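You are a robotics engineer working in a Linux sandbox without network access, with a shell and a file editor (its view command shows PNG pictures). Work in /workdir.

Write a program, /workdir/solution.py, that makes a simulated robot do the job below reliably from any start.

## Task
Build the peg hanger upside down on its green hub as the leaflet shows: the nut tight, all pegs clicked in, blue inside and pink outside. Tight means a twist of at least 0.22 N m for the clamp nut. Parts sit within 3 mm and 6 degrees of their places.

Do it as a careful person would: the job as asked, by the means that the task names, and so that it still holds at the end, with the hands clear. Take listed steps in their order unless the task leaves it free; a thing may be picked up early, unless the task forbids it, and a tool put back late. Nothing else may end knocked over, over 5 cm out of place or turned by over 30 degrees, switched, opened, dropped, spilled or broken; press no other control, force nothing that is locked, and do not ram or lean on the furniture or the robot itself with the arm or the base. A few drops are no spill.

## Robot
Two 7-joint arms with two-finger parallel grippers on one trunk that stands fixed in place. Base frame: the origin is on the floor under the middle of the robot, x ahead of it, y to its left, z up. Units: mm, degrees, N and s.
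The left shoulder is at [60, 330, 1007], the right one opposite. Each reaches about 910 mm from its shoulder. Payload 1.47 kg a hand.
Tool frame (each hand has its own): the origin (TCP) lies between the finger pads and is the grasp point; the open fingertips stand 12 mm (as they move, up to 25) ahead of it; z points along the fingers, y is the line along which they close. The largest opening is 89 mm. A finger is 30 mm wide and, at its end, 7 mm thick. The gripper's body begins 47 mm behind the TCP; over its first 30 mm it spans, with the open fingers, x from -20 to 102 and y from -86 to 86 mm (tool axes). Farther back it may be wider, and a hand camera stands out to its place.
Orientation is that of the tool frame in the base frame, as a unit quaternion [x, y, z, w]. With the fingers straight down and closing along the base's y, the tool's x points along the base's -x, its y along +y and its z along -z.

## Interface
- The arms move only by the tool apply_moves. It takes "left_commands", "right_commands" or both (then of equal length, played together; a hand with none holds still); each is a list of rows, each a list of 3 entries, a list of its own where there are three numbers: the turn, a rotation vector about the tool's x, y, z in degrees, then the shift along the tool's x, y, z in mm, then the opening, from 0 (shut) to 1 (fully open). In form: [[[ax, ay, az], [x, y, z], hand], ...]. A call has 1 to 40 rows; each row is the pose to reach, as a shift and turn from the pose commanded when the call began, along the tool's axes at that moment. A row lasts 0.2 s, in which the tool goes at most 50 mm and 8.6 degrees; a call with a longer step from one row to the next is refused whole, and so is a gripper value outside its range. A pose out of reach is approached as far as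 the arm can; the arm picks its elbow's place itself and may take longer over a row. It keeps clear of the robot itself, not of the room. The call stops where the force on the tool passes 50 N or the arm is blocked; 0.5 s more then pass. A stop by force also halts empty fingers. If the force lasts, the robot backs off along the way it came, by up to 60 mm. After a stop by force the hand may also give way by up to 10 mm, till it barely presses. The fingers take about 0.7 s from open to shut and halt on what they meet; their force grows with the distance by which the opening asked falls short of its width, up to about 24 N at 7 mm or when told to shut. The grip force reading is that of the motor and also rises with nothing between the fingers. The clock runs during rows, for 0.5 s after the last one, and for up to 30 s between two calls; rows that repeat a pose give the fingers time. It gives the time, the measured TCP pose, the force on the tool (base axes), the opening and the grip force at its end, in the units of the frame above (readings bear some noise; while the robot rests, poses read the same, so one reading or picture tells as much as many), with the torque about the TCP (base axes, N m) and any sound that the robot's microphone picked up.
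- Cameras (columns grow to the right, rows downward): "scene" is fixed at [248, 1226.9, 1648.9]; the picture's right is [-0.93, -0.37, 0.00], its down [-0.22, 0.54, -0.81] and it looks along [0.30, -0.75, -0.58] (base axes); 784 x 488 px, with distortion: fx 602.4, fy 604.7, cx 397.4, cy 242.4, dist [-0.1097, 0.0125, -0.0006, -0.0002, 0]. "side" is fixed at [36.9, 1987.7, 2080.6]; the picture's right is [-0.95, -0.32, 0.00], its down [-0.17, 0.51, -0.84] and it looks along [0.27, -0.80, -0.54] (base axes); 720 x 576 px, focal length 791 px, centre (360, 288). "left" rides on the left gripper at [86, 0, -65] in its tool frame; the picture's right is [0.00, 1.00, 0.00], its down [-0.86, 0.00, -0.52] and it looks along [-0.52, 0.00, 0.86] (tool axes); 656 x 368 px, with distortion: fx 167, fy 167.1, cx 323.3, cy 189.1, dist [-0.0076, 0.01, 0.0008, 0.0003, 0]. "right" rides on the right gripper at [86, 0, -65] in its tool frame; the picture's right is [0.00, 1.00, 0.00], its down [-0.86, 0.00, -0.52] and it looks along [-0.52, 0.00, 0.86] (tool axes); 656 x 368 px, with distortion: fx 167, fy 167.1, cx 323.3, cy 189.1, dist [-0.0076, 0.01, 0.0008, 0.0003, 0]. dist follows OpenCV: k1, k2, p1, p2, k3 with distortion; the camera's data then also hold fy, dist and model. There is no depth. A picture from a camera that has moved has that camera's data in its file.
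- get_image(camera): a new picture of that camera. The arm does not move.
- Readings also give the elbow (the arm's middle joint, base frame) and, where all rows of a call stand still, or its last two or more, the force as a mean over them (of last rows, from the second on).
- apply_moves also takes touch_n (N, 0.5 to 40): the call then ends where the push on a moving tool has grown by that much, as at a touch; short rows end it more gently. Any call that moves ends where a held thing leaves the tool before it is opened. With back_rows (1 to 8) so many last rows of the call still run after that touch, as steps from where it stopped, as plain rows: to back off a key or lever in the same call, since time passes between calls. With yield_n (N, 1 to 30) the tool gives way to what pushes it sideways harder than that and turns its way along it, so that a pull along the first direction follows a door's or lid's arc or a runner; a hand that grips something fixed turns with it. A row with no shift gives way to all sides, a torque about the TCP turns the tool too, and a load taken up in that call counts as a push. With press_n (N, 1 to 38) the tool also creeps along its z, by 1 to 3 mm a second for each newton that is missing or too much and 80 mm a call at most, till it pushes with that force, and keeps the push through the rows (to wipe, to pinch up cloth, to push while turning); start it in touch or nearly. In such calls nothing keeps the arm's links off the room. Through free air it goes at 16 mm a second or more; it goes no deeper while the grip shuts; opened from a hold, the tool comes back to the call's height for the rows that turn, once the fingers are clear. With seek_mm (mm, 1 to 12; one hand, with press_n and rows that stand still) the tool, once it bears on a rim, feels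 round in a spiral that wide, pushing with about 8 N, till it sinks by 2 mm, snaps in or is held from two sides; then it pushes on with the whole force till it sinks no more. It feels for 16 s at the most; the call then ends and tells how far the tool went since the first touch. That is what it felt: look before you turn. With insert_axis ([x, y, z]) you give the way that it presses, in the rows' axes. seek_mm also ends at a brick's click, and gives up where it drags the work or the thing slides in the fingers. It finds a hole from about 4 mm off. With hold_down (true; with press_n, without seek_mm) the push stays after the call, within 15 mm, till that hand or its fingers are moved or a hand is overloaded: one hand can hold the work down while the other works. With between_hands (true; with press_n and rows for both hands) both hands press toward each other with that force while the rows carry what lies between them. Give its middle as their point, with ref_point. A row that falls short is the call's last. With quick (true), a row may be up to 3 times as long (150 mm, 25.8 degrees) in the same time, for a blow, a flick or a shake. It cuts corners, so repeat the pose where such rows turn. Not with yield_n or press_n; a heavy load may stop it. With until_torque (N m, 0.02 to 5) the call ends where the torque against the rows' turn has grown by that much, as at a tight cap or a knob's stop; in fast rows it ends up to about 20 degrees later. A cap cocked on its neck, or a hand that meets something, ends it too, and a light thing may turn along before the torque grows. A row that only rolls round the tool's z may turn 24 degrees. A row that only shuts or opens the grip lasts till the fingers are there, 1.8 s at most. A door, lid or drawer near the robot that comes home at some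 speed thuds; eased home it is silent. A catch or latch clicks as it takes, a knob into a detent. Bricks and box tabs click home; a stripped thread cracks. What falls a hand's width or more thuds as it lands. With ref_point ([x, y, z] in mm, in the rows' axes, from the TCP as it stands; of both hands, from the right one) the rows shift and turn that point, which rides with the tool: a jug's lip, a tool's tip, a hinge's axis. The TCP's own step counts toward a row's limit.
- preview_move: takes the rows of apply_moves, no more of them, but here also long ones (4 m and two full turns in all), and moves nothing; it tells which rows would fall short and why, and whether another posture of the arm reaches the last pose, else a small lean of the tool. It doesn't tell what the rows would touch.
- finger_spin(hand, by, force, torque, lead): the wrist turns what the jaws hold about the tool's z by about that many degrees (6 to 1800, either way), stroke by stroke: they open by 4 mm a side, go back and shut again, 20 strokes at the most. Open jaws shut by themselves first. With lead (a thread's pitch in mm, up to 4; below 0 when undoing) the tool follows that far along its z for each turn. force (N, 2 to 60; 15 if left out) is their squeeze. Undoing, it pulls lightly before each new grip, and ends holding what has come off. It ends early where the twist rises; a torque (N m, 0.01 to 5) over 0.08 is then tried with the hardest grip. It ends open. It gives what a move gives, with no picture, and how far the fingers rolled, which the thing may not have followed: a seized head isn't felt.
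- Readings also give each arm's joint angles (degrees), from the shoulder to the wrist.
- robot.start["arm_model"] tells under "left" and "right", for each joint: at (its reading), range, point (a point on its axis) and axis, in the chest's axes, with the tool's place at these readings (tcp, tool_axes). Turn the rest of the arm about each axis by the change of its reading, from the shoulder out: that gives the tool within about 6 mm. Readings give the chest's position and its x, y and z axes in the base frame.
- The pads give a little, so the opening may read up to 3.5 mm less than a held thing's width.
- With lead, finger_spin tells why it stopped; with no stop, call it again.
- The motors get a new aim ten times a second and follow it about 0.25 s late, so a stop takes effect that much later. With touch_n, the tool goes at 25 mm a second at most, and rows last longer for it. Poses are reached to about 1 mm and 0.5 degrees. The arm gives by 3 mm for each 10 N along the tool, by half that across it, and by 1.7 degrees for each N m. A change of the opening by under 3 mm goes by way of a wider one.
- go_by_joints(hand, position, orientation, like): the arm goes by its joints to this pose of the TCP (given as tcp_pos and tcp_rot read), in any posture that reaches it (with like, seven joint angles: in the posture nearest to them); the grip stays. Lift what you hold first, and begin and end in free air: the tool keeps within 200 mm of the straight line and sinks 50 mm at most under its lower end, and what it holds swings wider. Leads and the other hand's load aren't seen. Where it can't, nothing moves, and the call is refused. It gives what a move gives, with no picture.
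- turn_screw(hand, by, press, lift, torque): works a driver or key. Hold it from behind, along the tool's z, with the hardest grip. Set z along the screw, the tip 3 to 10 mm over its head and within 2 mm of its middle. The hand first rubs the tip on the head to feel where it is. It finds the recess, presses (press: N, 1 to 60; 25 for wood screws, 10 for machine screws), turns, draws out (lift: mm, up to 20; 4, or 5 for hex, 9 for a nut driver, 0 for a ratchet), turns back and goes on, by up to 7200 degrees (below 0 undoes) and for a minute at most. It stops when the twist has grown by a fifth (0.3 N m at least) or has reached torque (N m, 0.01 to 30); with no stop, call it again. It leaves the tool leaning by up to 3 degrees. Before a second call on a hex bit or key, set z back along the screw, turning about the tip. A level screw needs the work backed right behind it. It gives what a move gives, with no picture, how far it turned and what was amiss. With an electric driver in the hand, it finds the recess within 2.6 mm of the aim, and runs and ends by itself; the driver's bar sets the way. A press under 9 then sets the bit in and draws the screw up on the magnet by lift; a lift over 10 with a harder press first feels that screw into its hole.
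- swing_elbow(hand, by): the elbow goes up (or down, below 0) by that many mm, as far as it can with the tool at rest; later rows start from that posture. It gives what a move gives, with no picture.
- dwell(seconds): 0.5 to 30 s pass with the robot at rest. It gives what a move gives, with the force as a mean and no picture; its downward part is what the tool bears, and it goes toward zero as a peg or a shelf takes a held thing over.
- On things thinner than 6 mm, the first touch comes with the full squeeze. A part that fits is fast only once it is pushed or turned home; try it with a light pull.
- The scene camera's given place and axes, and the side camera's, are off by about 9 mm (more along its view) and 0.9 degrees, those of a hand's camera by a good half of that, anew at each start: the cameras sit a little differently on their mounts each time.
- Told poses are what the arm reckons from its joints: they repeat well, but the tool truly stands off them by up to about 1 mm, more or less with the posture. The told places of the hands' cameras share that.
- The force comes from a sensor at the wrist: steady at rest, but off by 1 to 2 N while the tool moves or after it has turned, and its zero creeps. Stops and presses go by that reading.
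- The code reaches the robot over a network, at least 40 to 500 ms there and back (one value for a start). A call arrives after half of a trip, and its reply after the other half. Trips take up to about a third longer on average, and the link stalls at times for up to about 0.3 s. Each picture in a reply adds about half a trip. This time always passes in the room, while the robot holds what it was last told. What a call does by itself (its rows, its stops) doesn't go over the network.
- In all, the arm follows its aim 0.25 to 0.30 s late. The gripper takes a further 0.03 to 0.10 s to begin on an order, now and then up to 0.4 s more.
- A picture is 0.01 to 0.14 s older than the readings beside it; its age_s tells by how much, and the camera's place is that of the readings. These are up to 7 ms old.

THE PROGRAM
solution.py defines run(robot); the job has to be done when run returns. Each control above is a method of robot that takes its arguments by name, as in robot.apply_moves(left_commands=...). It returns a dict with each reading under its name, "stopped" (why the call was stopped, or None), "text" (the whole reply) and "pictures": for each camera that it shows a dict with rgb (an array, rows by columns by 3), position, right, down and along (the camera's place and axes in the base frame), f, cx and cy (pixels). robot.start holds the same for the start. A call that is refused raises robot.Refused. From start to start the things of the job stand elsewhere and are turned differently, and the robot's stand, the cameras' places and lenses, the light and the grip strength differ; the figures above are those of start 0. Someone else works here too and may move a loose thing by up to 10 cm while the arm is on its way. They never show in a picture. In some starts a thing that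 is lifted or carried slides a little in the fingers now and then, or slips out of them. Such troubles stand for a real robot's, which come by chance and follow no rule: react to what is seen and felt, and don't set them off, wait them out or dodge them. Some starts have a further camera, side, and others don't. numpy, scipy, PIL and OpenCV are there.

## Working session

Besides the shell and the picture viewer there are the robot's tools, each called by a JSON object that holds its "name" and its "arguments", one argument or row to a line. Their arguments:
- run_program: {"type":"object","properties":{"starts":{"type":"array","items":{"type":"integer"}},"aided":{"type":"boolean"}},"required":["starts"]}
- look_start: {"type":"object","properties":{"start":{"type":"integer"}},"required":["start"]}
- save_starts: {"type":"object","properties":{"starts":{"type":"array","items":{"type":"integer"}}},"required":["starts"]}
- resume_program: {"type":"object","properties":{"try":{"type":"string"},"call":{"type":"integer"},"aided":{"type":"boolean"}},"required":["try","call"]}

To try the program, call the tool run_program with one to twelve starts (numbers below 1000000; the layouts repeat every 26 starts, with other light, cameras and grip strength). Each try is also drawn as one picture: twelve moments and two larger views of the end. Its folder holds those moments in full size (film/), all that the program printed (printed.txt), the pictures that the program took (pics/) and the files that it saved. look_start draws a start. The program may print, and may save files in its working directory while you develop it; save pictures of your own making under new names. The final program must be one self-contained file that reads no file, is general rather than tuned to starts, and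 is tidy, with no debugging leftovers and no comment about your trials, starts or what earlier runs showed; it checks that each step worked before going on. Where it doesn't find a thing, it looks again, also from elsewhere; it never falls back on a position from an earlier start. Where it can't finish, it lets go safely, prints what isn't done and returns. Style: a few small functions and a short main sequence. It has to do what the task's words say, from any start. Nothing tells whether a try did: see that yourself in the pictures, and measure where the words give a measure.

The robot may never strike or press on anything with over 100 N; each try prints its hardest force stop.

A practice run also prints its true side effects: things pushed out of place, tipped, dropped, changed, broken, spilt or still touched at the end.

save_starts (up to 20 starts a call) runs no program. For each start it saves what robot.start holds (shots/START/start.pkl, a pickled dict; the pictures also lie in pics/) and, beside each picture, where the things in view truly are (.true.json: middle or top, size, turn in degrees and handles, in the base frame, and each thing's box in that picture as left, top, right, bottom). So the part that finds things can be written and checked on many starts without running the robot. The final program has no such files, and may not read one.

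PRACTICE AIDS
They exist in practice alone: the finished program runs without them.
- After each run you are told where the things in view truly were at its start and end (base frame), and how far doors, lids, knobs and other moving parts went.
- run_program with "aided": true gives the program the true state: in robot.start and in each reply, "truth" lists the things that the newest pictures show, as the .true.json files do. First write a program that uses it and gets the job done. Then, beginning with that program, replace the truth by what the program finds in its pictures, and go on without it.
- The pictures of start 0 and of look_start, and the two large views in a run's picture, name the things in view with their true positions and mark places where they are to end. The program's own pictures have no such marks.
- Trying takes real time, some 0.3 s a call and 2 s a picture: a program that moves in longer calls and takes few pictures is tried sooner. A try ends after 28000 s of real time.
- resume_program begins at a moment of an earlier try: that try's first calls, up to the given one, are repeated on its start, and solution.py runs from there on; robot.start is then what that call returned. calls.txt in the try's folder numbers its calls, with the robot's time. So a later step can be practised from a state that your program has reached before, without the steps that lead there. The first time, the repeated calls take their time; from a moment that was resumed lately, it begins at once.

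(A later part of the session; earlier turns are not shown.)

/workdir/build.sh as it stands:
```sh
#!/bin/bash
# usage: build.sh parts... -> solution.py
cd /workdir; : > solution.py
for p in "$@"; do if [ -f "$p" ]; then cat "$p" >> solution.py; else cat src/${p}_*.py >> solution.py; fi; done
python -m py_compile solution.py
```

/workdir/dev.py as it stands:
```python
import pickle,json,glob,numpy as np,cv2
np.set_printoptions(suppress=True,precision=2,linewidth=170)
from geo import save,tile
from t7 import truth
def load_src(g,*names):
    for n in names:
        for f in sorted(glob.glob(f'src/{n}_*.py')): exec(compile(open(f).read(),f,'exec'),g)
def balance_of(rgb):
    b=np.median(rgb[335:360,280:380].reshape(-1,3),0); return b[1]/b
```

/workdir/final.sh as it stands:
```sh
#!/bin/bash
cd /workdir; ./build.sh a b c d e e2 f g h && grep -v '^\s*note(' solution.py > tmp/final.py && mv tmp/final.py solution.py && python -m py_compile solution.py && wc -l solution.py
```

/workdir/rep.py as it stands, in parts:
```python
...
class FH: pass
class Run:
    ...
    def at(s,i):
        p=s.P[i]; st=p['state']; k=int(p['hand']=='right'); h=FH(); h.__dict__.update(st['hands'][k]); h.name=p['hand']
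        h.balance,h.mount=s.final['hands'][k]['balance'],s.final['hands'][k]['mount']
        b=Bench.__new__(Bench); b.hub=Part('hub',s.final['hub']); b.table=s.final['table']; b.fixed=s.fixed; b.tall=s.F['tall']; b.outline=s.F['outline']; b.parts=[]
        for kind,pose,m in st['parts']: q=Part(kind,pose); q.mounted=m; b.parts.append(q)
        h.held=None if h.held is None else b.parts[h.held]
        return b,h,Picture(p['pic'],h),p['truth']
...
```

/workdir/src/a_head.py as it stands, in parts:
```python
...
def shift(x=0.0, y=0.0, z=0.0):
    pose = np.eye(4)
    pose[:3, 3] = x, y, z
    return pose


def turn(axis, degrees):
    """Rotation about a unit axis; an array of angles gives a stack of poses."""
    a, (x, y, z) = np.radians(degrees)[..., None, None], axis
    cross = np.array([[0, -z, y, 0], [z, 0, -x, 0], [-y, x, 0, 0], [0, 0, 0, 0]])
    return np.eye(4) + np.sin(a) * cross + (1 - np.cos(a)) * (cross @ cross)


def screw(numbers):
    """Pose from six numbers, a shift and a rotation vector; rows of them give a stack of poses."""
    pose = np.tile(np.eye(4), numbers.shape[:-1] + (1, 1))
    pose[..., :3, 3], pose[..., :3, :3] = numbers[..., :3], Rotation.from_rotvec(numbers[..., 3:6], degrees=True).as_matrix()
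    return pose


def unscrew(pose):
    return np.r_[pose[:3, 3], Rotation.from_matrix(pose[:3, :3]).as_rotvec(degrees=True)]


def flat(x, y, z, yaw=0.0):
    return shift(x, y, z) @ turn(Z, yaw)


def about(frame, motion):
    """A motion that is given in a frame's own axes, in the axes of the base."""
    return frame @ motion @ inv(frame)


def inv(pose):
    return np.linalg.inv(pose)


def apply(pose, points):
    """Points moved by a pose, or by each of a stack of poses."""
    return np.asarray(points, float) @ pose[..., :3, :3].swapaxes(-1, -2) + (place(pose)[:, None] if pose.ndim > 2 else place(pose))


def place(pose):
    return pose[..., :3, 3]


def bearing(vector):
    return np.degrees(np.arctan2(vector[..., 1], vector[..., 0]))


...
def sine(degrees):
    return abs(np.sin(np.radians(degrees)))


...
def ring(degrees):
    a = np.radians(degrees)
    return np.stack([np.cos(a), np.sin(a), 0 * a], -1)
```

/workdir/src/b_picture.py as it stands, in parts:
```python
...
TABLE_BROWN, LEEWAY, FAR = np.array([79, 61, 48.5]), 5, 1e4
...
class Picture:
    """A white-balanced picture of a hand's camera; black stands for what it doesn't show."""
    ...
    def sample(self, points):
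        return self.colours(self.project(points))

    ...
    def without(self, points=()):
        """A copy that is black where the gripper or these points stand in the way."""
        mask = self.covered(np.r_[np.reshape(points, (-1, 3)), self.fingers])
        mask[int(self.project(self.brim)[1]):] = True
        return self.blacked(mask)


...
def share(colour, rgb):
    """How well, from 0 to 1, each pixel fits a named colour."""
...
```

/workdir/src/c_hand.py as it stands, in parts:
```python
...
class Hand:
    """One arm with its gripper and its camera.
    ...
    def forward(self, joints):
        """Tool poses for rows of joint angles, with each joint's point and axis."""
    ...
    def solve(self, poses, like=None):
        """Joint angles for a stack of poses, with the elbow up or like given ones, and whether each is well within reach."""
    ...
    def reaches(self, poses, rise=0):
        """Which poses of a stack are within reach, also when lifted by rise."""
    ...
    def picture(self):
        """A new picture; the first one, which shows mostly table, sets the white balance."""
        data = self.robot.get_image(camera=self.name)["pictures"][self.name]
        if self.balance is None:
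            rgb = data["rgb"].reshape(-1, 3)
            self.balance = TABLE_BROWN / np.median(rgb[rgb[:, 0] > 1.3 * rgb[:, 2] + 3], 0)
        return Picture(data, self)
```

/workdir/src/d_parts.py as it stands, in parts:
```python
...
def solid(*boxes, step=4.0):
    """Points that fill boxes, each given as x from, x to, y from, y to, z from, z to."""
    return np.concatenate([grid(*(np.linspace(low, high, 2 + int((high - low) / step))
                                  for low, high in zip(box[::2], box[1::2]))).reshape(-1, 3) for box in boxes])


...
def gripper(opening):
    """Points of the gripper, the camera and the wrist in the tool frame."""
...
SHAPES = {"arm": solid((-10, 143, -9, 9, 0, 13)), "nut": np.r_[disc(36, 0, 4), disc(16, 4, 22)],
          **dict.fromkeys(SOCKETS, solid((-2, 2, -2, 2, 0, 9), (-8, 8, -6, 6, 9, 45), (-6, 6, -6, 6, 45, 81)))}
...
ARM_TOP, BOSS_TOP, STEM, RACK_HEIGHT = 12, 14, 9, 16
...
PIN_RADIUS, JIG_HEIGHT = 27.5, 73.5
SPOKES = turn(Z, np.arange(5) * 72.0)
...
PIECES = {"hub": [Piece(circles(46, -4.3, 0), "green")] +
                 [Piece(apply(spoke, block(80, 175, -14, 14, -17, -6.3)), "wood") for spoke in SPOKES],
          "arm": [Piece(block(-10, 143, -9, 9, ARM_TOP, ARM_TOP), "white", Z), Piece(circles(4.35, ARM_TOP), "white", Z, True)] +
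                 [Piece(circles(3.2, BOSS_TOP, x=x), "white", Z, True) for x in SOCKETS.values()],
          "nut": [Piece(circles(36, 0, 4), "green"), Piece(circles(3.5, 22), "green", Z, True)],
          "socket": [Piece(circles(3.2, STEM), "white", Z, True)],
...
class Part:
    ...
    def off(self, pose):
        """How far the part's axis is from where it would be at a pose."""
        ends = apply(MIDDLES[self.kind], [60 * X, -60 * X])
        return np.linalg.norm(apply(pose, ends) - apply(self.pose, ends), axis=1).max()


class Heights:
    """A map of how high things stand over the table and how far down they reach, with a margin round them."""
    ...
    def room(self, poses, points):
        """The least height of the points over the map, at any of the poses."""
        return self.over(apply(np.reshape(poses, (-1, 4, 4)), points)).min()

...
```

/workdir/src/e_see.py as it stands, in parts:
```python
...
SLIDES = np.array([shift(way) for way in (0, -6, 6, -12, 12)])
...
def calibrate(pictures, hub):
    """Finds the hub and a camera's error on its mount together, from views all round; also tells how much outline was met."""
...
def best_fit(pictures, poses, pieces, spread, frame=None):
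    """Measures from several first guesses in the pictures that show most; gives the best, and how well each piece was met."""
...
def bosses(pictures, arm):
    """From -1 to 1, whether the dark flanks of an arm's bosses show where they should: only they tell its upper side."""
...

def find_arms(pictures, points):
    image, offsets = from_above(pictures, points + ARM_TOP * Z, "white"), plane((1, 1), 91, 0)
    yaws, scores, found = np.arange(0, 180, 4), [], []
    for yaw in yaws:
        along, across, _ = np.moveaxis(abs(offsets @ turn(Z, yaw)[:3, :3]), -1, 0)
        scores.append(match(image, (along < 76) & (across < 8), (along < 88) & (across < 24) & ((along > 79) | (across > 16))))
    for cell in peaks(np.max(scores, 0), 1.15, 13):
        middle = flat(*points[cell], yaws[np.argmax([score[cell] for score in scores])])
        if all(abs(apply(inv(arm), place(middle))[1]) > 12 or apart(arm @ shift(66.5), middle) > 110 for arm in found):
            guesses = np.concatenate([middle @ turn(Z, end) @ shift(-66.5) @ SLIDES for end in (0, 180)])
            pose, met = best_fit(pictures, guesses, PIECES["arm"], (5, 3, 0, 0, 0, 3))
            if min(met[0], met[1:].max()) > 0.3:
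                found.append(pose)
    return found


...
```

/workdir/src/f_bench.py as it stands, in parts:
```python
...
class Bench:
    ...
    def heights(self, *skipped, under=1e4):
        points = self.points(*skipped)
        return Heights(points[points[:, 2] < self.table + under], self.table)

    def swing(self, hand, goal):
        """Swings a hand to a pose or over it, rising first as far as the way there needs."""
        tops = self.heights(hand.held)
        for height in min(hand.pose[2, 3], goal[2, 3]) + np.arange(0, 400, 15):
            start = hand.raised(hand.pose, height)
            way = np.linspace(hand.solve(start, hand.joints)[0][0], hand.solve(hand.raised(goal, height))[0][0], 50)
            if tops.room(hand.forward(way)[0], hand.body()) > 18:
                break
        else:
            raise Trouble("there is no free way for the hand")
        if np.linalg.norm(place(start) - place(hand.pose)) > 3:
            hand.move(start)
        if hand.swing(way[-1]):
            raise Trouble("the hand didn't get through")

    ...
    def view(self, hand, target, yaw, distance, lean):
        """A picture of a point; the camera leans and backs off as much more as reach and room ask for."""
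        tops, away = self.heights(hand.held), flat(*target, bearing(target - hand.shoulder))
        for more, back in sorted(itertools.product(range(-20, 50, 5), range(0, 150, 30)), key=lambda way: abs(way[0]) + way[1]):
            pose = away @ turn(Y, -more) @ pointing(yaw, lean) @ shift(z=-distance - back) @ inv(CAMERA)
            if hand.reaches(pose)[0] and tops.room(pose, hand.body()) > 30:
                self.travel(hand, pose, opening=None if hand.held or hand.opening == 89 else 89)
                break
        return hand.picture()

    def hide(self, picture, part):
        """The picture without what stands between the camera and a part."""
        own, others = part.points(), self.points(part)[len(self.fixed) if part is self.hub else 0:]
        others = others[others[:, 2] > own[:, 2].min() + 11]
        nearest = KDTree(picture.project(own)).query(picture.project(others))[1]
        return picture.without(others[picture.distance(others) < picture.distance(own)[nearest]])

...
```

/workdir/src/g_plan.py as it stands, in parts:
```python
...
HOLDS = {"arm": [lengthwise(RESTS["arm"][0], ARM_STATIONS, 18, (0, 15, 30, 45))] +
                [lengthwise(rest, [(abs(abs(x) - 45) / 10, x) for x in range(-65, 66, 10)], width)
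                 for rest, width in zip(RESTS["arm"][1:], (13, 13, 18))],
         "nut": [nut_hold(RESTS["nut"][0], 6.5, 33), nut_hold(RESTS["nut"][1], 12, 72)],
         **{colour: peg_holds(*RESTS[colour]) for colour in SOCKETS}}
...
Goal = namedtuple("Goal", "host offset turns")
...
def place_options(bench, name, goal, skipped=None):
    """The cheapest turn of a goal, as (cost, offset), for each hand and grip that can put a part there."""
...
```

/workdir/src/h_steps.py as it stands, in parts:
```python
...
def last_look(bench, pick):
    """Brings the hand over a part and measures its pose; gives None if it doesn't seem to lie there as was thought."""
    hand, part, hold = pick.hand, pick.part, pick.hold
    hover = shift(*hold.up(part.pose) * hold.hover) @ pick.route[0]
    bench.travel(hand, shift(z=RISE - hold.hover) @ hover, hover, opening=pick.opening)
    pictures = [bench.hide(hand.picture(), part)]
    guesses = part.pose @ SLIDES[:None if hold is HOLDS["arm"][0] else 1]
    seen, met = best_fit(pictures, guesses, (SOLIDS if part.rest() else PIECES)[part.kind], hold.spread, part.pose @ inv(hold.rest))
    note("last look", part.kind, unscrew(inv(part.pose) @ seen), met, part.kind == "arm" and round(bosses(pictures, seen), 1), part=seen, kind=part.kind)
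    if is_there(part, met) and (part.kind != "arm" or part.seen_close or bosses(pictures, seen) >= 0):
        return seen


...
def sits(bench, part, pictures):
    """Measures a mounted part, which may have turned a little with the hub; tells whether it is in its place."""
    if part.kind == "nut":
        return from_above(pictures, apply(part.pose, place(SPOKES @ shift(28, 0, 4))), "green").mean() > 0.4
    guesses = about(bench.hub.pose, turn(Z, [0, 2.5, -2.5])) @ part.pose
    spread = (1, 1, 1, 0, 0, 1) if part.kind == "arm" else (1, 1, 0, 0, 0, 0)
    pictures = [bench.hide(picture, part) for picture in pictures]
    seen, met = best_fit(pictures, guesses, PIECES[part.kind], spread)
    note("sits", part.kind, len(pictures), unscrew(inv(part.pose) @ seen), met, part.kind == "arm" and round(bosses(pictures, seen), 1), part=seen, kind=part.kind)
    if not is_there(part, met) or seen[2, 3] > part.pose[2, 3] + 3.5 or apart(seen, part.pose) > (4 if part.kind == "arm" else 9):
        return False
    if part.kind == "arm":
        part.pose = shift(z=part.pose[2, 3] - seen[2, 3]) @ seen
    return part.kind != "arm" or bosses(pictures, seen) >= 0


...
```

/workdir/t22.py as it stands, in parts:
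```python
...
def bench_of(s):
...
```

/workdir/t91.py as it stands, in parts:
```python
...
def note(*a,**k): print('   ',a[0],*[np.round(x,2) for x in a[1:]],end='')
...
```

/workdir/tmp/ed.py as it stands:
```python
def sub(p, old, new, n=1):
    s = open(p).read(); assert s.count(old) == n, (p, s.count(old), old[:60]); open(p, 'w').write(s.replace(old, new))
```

```bash
cd /workdir; export OMP_NUM_THREADS=1; cat > t111.py <<'E'
from rep import *
class R: start=pickle.load(open('shots/205/start.pkl','rb'))
H={n:Hand(R,n) for n in('left','right')}
d='runs/041_start205'
fs=[f for f in sorted(glob.glob(d+'/pics/*.json'),key=lambda f:int(f.split('/')[-1].split('_')[0]))]
peg=KDTree(apply(flat(514+1.5,50+158.5*sine(144),798.5,144),SHAPES['pink']))
last={}
for f in fs:
    n,h=f.split('/')[-1][:-5].split('_')
    if not 1165<=int(n)<=1280: continue
    j=json.load(open(f)); T=shift(*j['position']); T[:3,:3]=Rotation.from_matrix(np.array([j['right'],j['down'],j['along']]).T).as_matrix()
    C=shift(86,0,-65); C[:3,:3]=np.array([[0,1,0],[-.857,0,-.515],[-.515,0,.857]]).T
    tool=T@inv(C); q=H[h].solve(tool)[0][0]; body=gripper(89)
    dist=peg.query(apply(tool,body))[0].min()
    way=None
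    if h in last: way=min(peg.query(apply(p,body))[0].min() for p in H[h].forward(np.linspace(last[h],q,40))[0])
    last[h]=q; print(n,h,place(tool).round(),'gap',round(dist),'on a direct way',way and round(way))
E
python3 t111.py
```

```text
1165 left [620. 143. 831.] gap 19 on a direct way None
1168 left [541. 217. 911.] gap 19 on a direct way 19
1174 left [605. 285. 867.] gap 46 on a direct way 2
1178 left [573. 377. 961.] gap 181 on a direct way 46
1183 left [589. 472. 867.] gap 282 on a direct way 181
1188 right [ 544. -128.  911.] gap 206 on a direct way None
1194 right [ 588. -188.  867.] gap 145 on a direct way 143
1198 right [ 573. -282.  960.] gap 347 on a direct way 145
1202 right [ 605. -374.  867.] gap 477 on a direct way 347
1208 right [ 696. -122.  865.] gap 208 on a direct way 208
1210 right [ 672. -393.  891.] gap 446 on a direct way 208
1214 right [ 540. -400.  900.] gap 432 on a direct way 431
1221 right [547. -89. 880.] gap 169 on a direct way 169
1223 right [ 595. -134.  828.] gap 241 on a direct way 168
1229 right [ 495. -105.  855.] gap 183 on a direct way 183
1234 right [602. -64. 845.] gap 169 on a direct way 169
1239 right [668. -46. 863.] gap 204 on a direct way 169
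1245 left [748. 206. 885.] gap 156 on a direct way 156
1247 left [675. 482. 892.] gap 266 on a direct way 156
1252 left [545. 506. 901.] gap 263 on a direct way 261
1260 left [544. 196. 882.] gap 29 on a direct way 29
1262 left [576. 233. 829.] gap 49 on a direct way 29
1268 left [486. 184. 857.] gap 13 on a direct way 0
1274 left [655. 125. 878.] gap 76 on a direct way 0
1280 left [620. 144. 831.] gap 20 on a direct way 20
```

```bash
cd /workdir; export OMP_NUM_THREADS=1; cat > t112.py <<'E'
from rep import *
import sys
class R: start=pickle.load(open('shots/205/start.pkl','rb'))
LINE=solid((8,140,-4,4,ARM_TOP,ARM_TOP))
def white(pictures,arm):
    rgb=np.concatenate([p.sample(apply(arm,LINE)) for p in pictures]); return share('white',rgb[rgb.max(-1)>1]).mean()
for d in sorted(glob.glob('runs/03[67]*/pics.pkl'))[int(sys.argv[1])::2]:
    name=d.split('/')[1]; r=Run(name); k=len(r.P)-1; b,h,_,_=r.at(k)
    if sum(p.mounted for p in b.parts)<16: continue
    P=[r.at(i)[2] for i in range(k-2,k+1)]; out=[]
    b.hands=[Hand(R,n) for n in('left','right')]
    pins = [Goal(b.hub, spoke @ shift(PIN_RADIUS), [(0, 0)]) for spoke in SPOKES]
    for a in [p for p in b.parts if p.kind=='arm']:
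        pin=min(pins, key=lambda pin: a.off(b.hub.pose @ pin.offset))
        pics=[b.hide(p,a) for p in P]
        res=[]
        for sk in (0,3.5):
            guesses = about(b.hub.pose, turn(Z, [0, 2.5, -2.5])) @ about(a.pose,turn(Z,sk)) @ a.pose
            seen,met=best_fit(pics,guesses,PIECES['arm'],(1,1,1,0,0,1))
            s=Part('arm',shift(z=a.pose[2,3]-seen[2,3])@seen); res.append(f"{s.off(b.hub.pose@pin.offset):.1f}/{met[0]:.2f}/{white(pics,seen):.2f}")
        o=place_options(b,'arm',pin,a); hold=HOLDS['arm'][0]
        best=min(o, key=lambda key: hold.costs[key[1]] + abs(hold.frames[key[1], 0, 3] - 102) / 2) if o else None
        out.append(f"{a.off(b.hub.pose@pin.offset):.1f} {' '.join(res)} opts {len(o)}"+(f" x{hold.frames[best[1],0,3]:.0f} z{hold.frames[best[1],:3,2].round(1)}" if o else ''))
    print(name,*out,sep='\n    ')
E
time (python3 t112.py 0 > tmp/o0 & python3 t112.py 1 > tmp/o1; wait); cat tmp/o0 | head -66
```

```text
036_start130
    1.8 2.1/0.28/0.99 2.0/0.29/0.96 opts 48 x92 z[ 0.7 -0.  -0.7]
    0.5 0.5/0.29/0.97 0.5/0.29/0.97 opts 59 x101 z[-0.8  0.  -0.5]
    1.7 2.1/0.32/0.94 2.2/0.32/0.94 opts 21 x101 z[-0.8  0.  -0.5]
    1.6 2.3/0.33/0.94 2.5/0.36/0.94 opts 32 x92 z[ 0.7 -0.  -0.7]
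    1.2 0.7/0.38/0.94 0.7/0.38/0.94 opts 40 x101 z[-0.8  0.  -0.5]
036_start132
    1.5 2.2/0.29/0.96 2.2/0.29/0.96 opts 50 x92 z[ 0.7 -0.  -0.7]
    0.9 1.0/0.29/0.97 1.1/0.29/0.97 opts 57 x101 z[-0.8  0.  -0.5]
    1.6 0.4/0.28/0.96 0.4/0.27/0.96 opts 38 x92 z[ 0.7 -0.  -0.7]
    0.8 1.0/0.31/0.94 1.1/0.31/0.94 opts 61 x101 z[-0.8  0.  -0.5]
    0.5 0.5/0.29/0.97 0.4/0.29/0.97 opts 63 x101 z[-0.8  0.  -0.5]
036_start136
    1.2 1.0/0.41/0.95 1.0/0.41/0.95 opts 50 x92 z[ 0.7 -0.  -0.7]
    1.5 1.5/0.35/0.95 1.7/0.35/0.95 opts 59 x101 z[-0.8  0.  -0.5]
    1.3 1.2/0.38/0.96 1.2/0.38/0.95 opts 34 x101 z[-0.8  0.  -0.5]
    1.3 1.3/0.29/0.94 1.5/0.29/0.94 opts 53 x101 z[-0.8  0.  -0.5]
    2.0 2.0/0.45/0.96 2.0/0.45/0.95 opts 53 x92 z[ 0.7 -0.  -0.7]
036_start138
    1.5 1.6/0.42/0.99 1.6/0.42/0.99 opts 63 x101 z[-0.8  0.  -0.5]
    2.5 2.0/0.33/0.94 3.3/0.28/0.91 opts 46 x92 z[ 0.7 -0.  -0.7]
    1.4 4.5/0.33/0.96 7.6/0.27/0.92 opts 57 x101 z[-0.8  0.  -0.5]
    1.5 1.3/0.30/0.95 1.3/0.30/0.95 opts 59 x101 z[-0.8  0.  -0.5]
    1.9 0.6/0.44/0.91 0.6/0.44/0.91 opts 17 x92 z[ 0.7 -0.  -0.7]
036_start142
    1.2 1.5/0.32/0.96 1.7/0.32/0.95 opts 46 x92 z[ 0.7 -0.  -0.7]
    1.9 2.1/0.29/0.97 2.1/0.29/0.96 opts 45 x101 z[-0.8  0.  -0.5]
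    1.4 1.2/0.32/0.94 3.0/0.31/0.95 opts 27 x92 z[ 0.7 -0.  -0.7]
    0.7 1.3/0.29/0.99 1.4/0.29/0.99 opts 51 x101 z[-0.8  0.  -0.5]
    0.3 0.8/0.28/0.95 0.8/0.28/0.95 opts 57 x92 z[ 0.7 -0.  -0.7]
037_start159
    1.0 1.0/0.29/0.94 1.6/0.28/0.95 opts 54 x92 z[ 0.7 -0.  -0.7]
    2.2 1.1/0.32/0.97 1.2/0.30/0.97 opts 49 x92 z[ 0.7 -0.  -0.7]
    0.4 2.5/0.29/0.94 0.8/0.31/0.93 opts 48 x101 z[-0.8  0.  -0.5]
    2.3 2.3/0.28/0.95 2.3/0.28/0.96 opts 38 x92 z[ 0.7 -0.  -0.7]
    2.1 2.0/0.36/0.92 2.0/0.36/0.91 opts 59 x101 z[-0.8  0.  -0.5]
037_start168
    1.9 1.2/0.28/0.96 1.4/0.28/0.96 opts 59 x101 z[-0.8  0.  -0.5]
    0.9 1.5/0.31/0.94 1.5/0.31/0.94 opts 46 x101 z[-0.8  0.  -0.5]
    2.3 1.7/0.29/0.97 1.8/0.29/0.97 opts 47 x101 z[-0.8  0.  -0.5]
    1.5 1.0/0.28/0.95 1.2/0.28/0.95 opts 46 x92 z[ 0.7 -0.  -0.7]
    1.5 3.4/0.28/0.95 1.9/0.30/0.94 opts 53 x101 z[-0.8  0.  -0.5]
037_start172
    1.2 0.9/0.30/0.98 1.0/0.28/0.98 opts 61 x101 z[-0.8  0.  -0.5]
    1.2 1.0/0.30/0.96 1.0/0.30/0.96 opts 47 x101 z[-0.8  0.  -0.5]
    1.7 1.8/0.29/0.97 1.9/0.29/0.97 opts 47 x101 z[-0.8  0.  -0.5]
    1.5 2.5/0.28/0.95 2.5/0.28/0.95 opts 46 x92 z[ 0.7 -0.  -0.7]
    0.7 1.9/0.29/0.94 1.5/0.31/0.93 opts 56 x101 z[-0.8  0.  -0.5]
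037_start175
    0.9 1.4/0.42/0.92 1.4/0.42/0.92 opts 46 x92 z[ 0.7 -0.  -0.7]
    2.2 2.0/0.40/0.91 2.2/0.40/0.93 opts 59 x101 z[-0.8  0.  -0.5]
    3.1 3.3/0.37/0.93 3.3/0.37/0.93 opts 22 x57 z[ 0.4  0.  -0.9]
    1.3 2.3/0.35/0.95 2.3/0.35/0.95 opts 58 x101 z[-0.8  0.  -0.5]
    0.3 0.7/0.42/0.93 0.6/0.42/0.94 opts 63 x101 z[-0.8  0.  -0.5]
037_start177
    2.1 1.8/0.28/0.96 2.2/0.28/0.96 opts 46 x92 z[ 0.7 -0.  -0.7]
    2.2 1.3/0.31/0.93 1.2/0.30/0.93 opts 59 x101 z[-0.8  0.  -0.5]
    0.7 2.3/0.34/0.96 2.4/0.34/0.95 opts 44 x101 z[-0.8  0.  -0.5]
    0.3 2.7/0.30/0.99 2.8/0.30/0.99 opts 62 x101 z[-0.8  0.  -0.5]
    1.2 4.2/0.40/0.94 4.3/0.40/0.94 opts 62 x101 z[-0.8  0.  -0.5]
037_start180
    1.1 2.0/0.30/0.98 2.0/0.30/0.98 opts 63 x101 z[-0.8  0.  -0.5]
    0.7 1.7/0.30/0.93 1.7/0.29/0.93 opts 57 x101 z[-0.8  0.  -0.5]
    2.6 2.8/0.33/0.91 3.0/0.33/0.91 opts 22 x92 z[ 0.7 -0.  -0.7]
    0.9 1.2/0.30/0.97 1.2/0.29/0.97 opts 50 x92 z[ 0.7 -0.  -0.7]
    1.9 1.4/0.29/0.95 1.4/0.29/0.96 opts 59 x101 z[-0.8  0.  -0.5]
real	0m49.144s
user	1m24.668s
sys	0m2.371s
```

```bash
cd /workdir; export OMP_NUM_THREADS=1; python3 - <<'E'
import sys; sys.path.insert(0,'tmp')
from ed import sub
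sub('src/e_see.py','''def find_arms(pictures, points):''','''def shows_top(pictures, arm):
    """Whether an arm's upper side shows, and is white all along: it isn't where a fit took one hole for the next."""
    rgb = np.array([picture.sample(apply(arm, solid((8, 140, -4, 4, ARM_TOP, ARM_TOP)))) for picture in pictures])
    return bosses(pictures, arm) >= 0 and (share("white", rgb) - 0.78)[rgb.max(-1) > 1].sum() >= 0


def find_arms(pictures, points):''')
sub('src/h_steps.py','part.seen_close or bosses(pictures, seen) >= 0):','part.seen_close or shows_top(pictures, seen)):')
sub('src/h_steps.py','return part.kind != "arm" or bosses(pictures, seen) >= 0','return part.kind != "arm" or shows_top(pictures, seen)')
sub('src/f_bench.py','''    def swing(self, hand, goal):
        """Swings a hand to a pose or over it, rising first as far as the way there needs."""
        tops = self.heights(hand.held)
''','''    def wide_heights(self, hand):
        """The map for a hand's long ways, which are less exact: it has a wider margin round the parts."""
        points = self.points(hand.held)
        margin = points[len(self.fixed):] + 12 * ring(np.arange(0, 360, 45))[:, None]
        return Heights(np.concatenate([points, *margin]), self.table)

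    def swing(self, hand, goal):
        """Swings a hand to a pose or over it, rising first as far as the way there needs."""
        tops = self.wide_heights(hand)
''')
sub('src/f_bench.py','''        tops, away = self.heights(hand.held), flat(*target, bearing(target - hand.shoulder))
''','''        tops, away = self.wide_heights(hand), flat(*target, bearing(target - hand.shoulder))
        body = hand.body() if hand.held else gripper(89)
''')
sub('src/f_bench.py','''            if hand.reaches(pose)[0] and tops.room(pose, hand.body()) > 30:''','''            if hand.reaches(pose)[0] and tops.room(pose, body) > 30:''')
E
cat t22.py; cat > t113.py <<'E'
from rep import *
d='runs/041_start199/pics/'
def pic(n,width,balance):
    j=json.load(open(d+n+'.json')); j['rgb']=cv2.imread(d+n+'.png')[...,::-1]
    T=shift(*j['position']); T[:3,:3]=Rotation.from_matrix(np.array([j['right'],j['down'],j['along']]).T).as_matrix()
    C=shift(86,0,-65); C[:3,:3]=np.array([[0,1,0],[-.857,0,-.515],[-.515,0,.857]]).T
    h=FH(); h.pose=T@inv(C); h.width=width; h.mount=np.zeros(6); h.balance=balance; h.name=n.split('_')[1]
    return Picture(j,h)
first=sorted((f for f in glob.glob(d+'*_left.png') if '/000' not in f),key=lambda f:int(f.split('/')[-1].split('_')[0]))
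rgb=cv2.imread(first[0])[...,::-1].reshape(-1,3); bal=TABLE_BROWN/np.median(rgb[rgb[:,0]>1.3*rgb[:,2]+3],0)
views=[pic(f.split('/')[-1][:-4],89,bal) for f in first[:9]]
hub,mount,met=calibrate(views,flat(593,0,793.5,0)); print(unscrew(hub),mount,met)
def P(n,w):
    p=pic(n,w,bal); p.pose=p.told@screw(mount); return p.without()
L=solid((8,140,-4,4,ARM_TOP,ARM_TOP))
def wh(ps,a):
    rgb=np.array([p.sample(apply(a,L)) for p in ps]); return round(float(share('white',rgb)[rgb.max(-1)>1].mean()),2)
insp=[P(f'{n}_left',89) for n in (254,258,262)]
for k,s in enumerate(SPOKES):
    a=hub@s@shift(PIN_RADIUS); seen,met=best_fit(insp,about(hub,turn(Z,[0,2.5,-2.5]))@a,PIECES['arm'],(1,1,1,0,0,1)); print('inspect',k*72,met,wh(insp,seen),shows_top(insp,seen))
ps=[P('207_left',28)]; a=hub@SPOKES[3]@shift(PIN_RADIUS); seen,met=best_fit(ps,about(hub,turn(Z,[0,2.5,-2.5]))@a,PIECES['arm'],(1,1,1,0,0,1)); print('after release',met,wh(ps,seen),shows_top(ps,seen))
for n in (183,188,192,211,142):
    ps=[P(f'{n}_left',28)]; t=ps[0].hand.pose; a=flat(*place(t)[:2],hub[2,3]-JIG_HEIGHT,bearing(-t[:3,0]))@shift(-52)
    seen,met=best_fit(ps,a@SLIDES,PIECES['arm'],(4,3,0,0,0,2)); print('last look',n,unscrew(inv(a)@seen),met,wh(ps,seen),shows_top(ps,seen))
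E
python3 t113.py
```

```text
# offline dry run of the planner on true layouts
from dev import *
load_src(globals(),'a','b','c','d','e','e2','f','g')
import time,sys
COL='blue blue pink blue blue blue pink pink pink pink'.split()  # by (x, y): near first, right row first
COL=['blue','blue','pink','pink','blue','blue','blue','pink','pink','pink']
def bench_of(s):
    class R: start=pickle.load(open(f'shots/{s}/start.pkl','rb'))
    R.start.setdefault('stopped',None); R.start.setdefault('text','')
    b=Bench(R); th,h=truth(s); hub=flat(h[0]+.5,h[1],793.5); b.hub,b.table=Part('hub',hub),720.
    for t in th:
        c=t['centre']
        if t['name']=='hanger arm': b.parts.append(Part('arm',flat(c[0],c[1],720,t['yaw'])@shift(-66.5)))
        if t['name']=='clamp nut': b.parts.append(Part('nut',flat(c[0],c[1],720)))
    pg=sorted({tuple(t['centre'][:2]) for t in th if t['name']=='swivel peg'}); rc=place(hub)[:2]-[14.5,315]
    for k,(dx,dy) in enumerate(itertools.product(range(-96,97,48),(-30,30))): b.parts.append(Part(COL[k],flat(rc[0]+dx,rc[1]+dy,727)))
    pad=solid((-24,24,-24,24,0,16))
    b.fixed=np.concatenate([apply(hub,JIG)]+[pad+[*place(p.pose)[:2],720] for p in b.parts if p.kind in SOCKETS])
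    x,y=place(hub)[:2]; b.outline=ConvexHull([[x-220,y-620],[x+450,y-620],[x+450,y+680],[x-220,y+680]]).equations; b.tall=np.zeros((0,3)); b.holes=[p.pose for p in b.parts if p.kind in SOCKETS]
    return b
def goals_of(b,name):
    if name=='arm': return [Goal(b.hub,k@shift(PIN_RADIUS),[(0,0)]) for k in SPOKES]
    if name=='nut': return [Goal(b.hub,shift(z=12),[(abs(y)/90,y) for y in range(-180,180,15)])]
    return [Goal(p,shift(SOCKETS[name],0,5.5),[(3*abs(y),y+h) for y in both_ways(0,20,45,70) for h in(0,180)]) for p in b.parts if p.kind=='arm']
def desc(pick):
    k=pick.hold; g=pick.grip; f=g@shift(z=k.back); tilt=np.degrees(np.arccos(np.clip(-(k.rest@g)[2,2],-1,1)))
    d=unscrew(pick.route[0]@inv(pick.part.pose@g))[3:]; ex=apart(pick.route[2],pick.route[3]); dr=apart(pick.route[1],pick.route[2])
    return f"{pick.hand.name[0]}{f[0 if pick.part.kind=='arm' else 2,3]:.0f}"+(f"t{tilt:.0f}" if tilt>1 else '')+(f"w{d[2]:.0f}" if abs(d[2])>5 and pick.part.kind!='nut' else '')+(f"r{np.hypot(*d[:2]):.0f}" if np.hypot(*d[:2])>1 else '')+(f"d{dr:.0f}" if dr else "")+(f"x{ex:.0f}" if ex else '')
if __name__=='__main__':
  for s in map(int,sys.argv[1:]):
    b=bench_of(s); t=time.time(); line=f'{s} {place(b.hub.pose)[:2].round()}'
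    for name in COUNTS:
        goals=goals_of(b,name); line+=' |'
        st=0
        for _ in range(12):
            if not goals: break
            pk={p:pick_options(b,p) for p in b.loose(name)}
            if not all(pk.values()): line+=' BLOCKED'
            try: pick,goal,off=next_move(b,name,pk,goals,st)
            except Trouble as e: line+=' FAIL'; break
            line+=' '+desc(pick); h=pick.hand
            if off is None:
                h.held,h.hold,h.grip,h.pose=pick.part,pick.hold,pick.grip,pick.route[-1]; pick.part.pose=h.pose@inv(h.grip); p=free_spot(b,h,goal); h.held=None
                if p is None: line+='NOSPOT'; break
                st+=1; pick.part.pose=p; line+=f'>{(place(p)-place(b.hub.pose))[:2].round()}'
            else:
                pick.part.pose=goal.host.pose@off; pick.part.mounted=True; st=0; goals=[g for g in goals if g is not goal]
                y=abs((bearing(off[:3,0])+90)%180-90)
                if name in SOCKETS and y>1: line+=f'y{y:.0f}'
    print(line,f'{time.time()-t:.0f}s',flush=True)
[592.81   1.24 794.     0.     0.     0.07] [ 5.32 -1.47 -3.01 -0.6  -0.25  0.24] 0.633814009155501
inspect 0 [1. 1. 1. 1.] 0.97 True
inspect 72 [1. 1. 1. 1.] 0.96 True
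inspect 144 [1. 1. 1. 1.] 0.97 True
inspect 216 [0.51 0.   0.   1.  ] 0.61 False
inspect 288 [1. 1. 1. 1.] 0.97 True
after release [0.44 0.   0.06 1.  ] 0.67 False
last look 183 [-10.8    3.12   0.     0.     0.     0.3 ] [0.33 0.   0.   1.  ] 0.7 False
last look 188 [ 8.64  0.93  0.    0.    0.   -0.23] [0.37 0.   0.   1.  ] 0.72 False
last look 192 [-1.36  0.51  0.    0.    0.    0.19] [0.34 0.   0.   1.  ] 0.7 False
last look 211 [0.88 0.78 0.   0.   0.   0.03] [0.78 1.   1.   1.  ] 0.95 True
last look 142 [-9.87 -0.96  0.    0.    0.   -0.02] [0.93 1.   1.   1.  ] 0.97 True
```

```bash
cd /workdir; export OMP_NUM_THREADS=1; cat > t114.py <<'E'
from t22 import *
b=bench_of(17); h=b.hands[0]
t=time.time(); w=b.wide_heights(h); print(time.time()-t,(w.tops>721).sum(),(b.heights().tops>721).sum())
b.parts=[]; b.fixed=np.zeros((0,3)); print(b.wide_heights(h).tops.max())
E
python3 t114.py && ./final.sh && cp solution.py old/sol_042.py && cp -r src old/v3i && wc -l solution.py && grep -c "note(" solution.py; awk 'length>132' solution.py | wc -l
```

```text
0.034142494201660156 29887 23063
720.0
1640 solution.py
1640 solution.py
0
2
```

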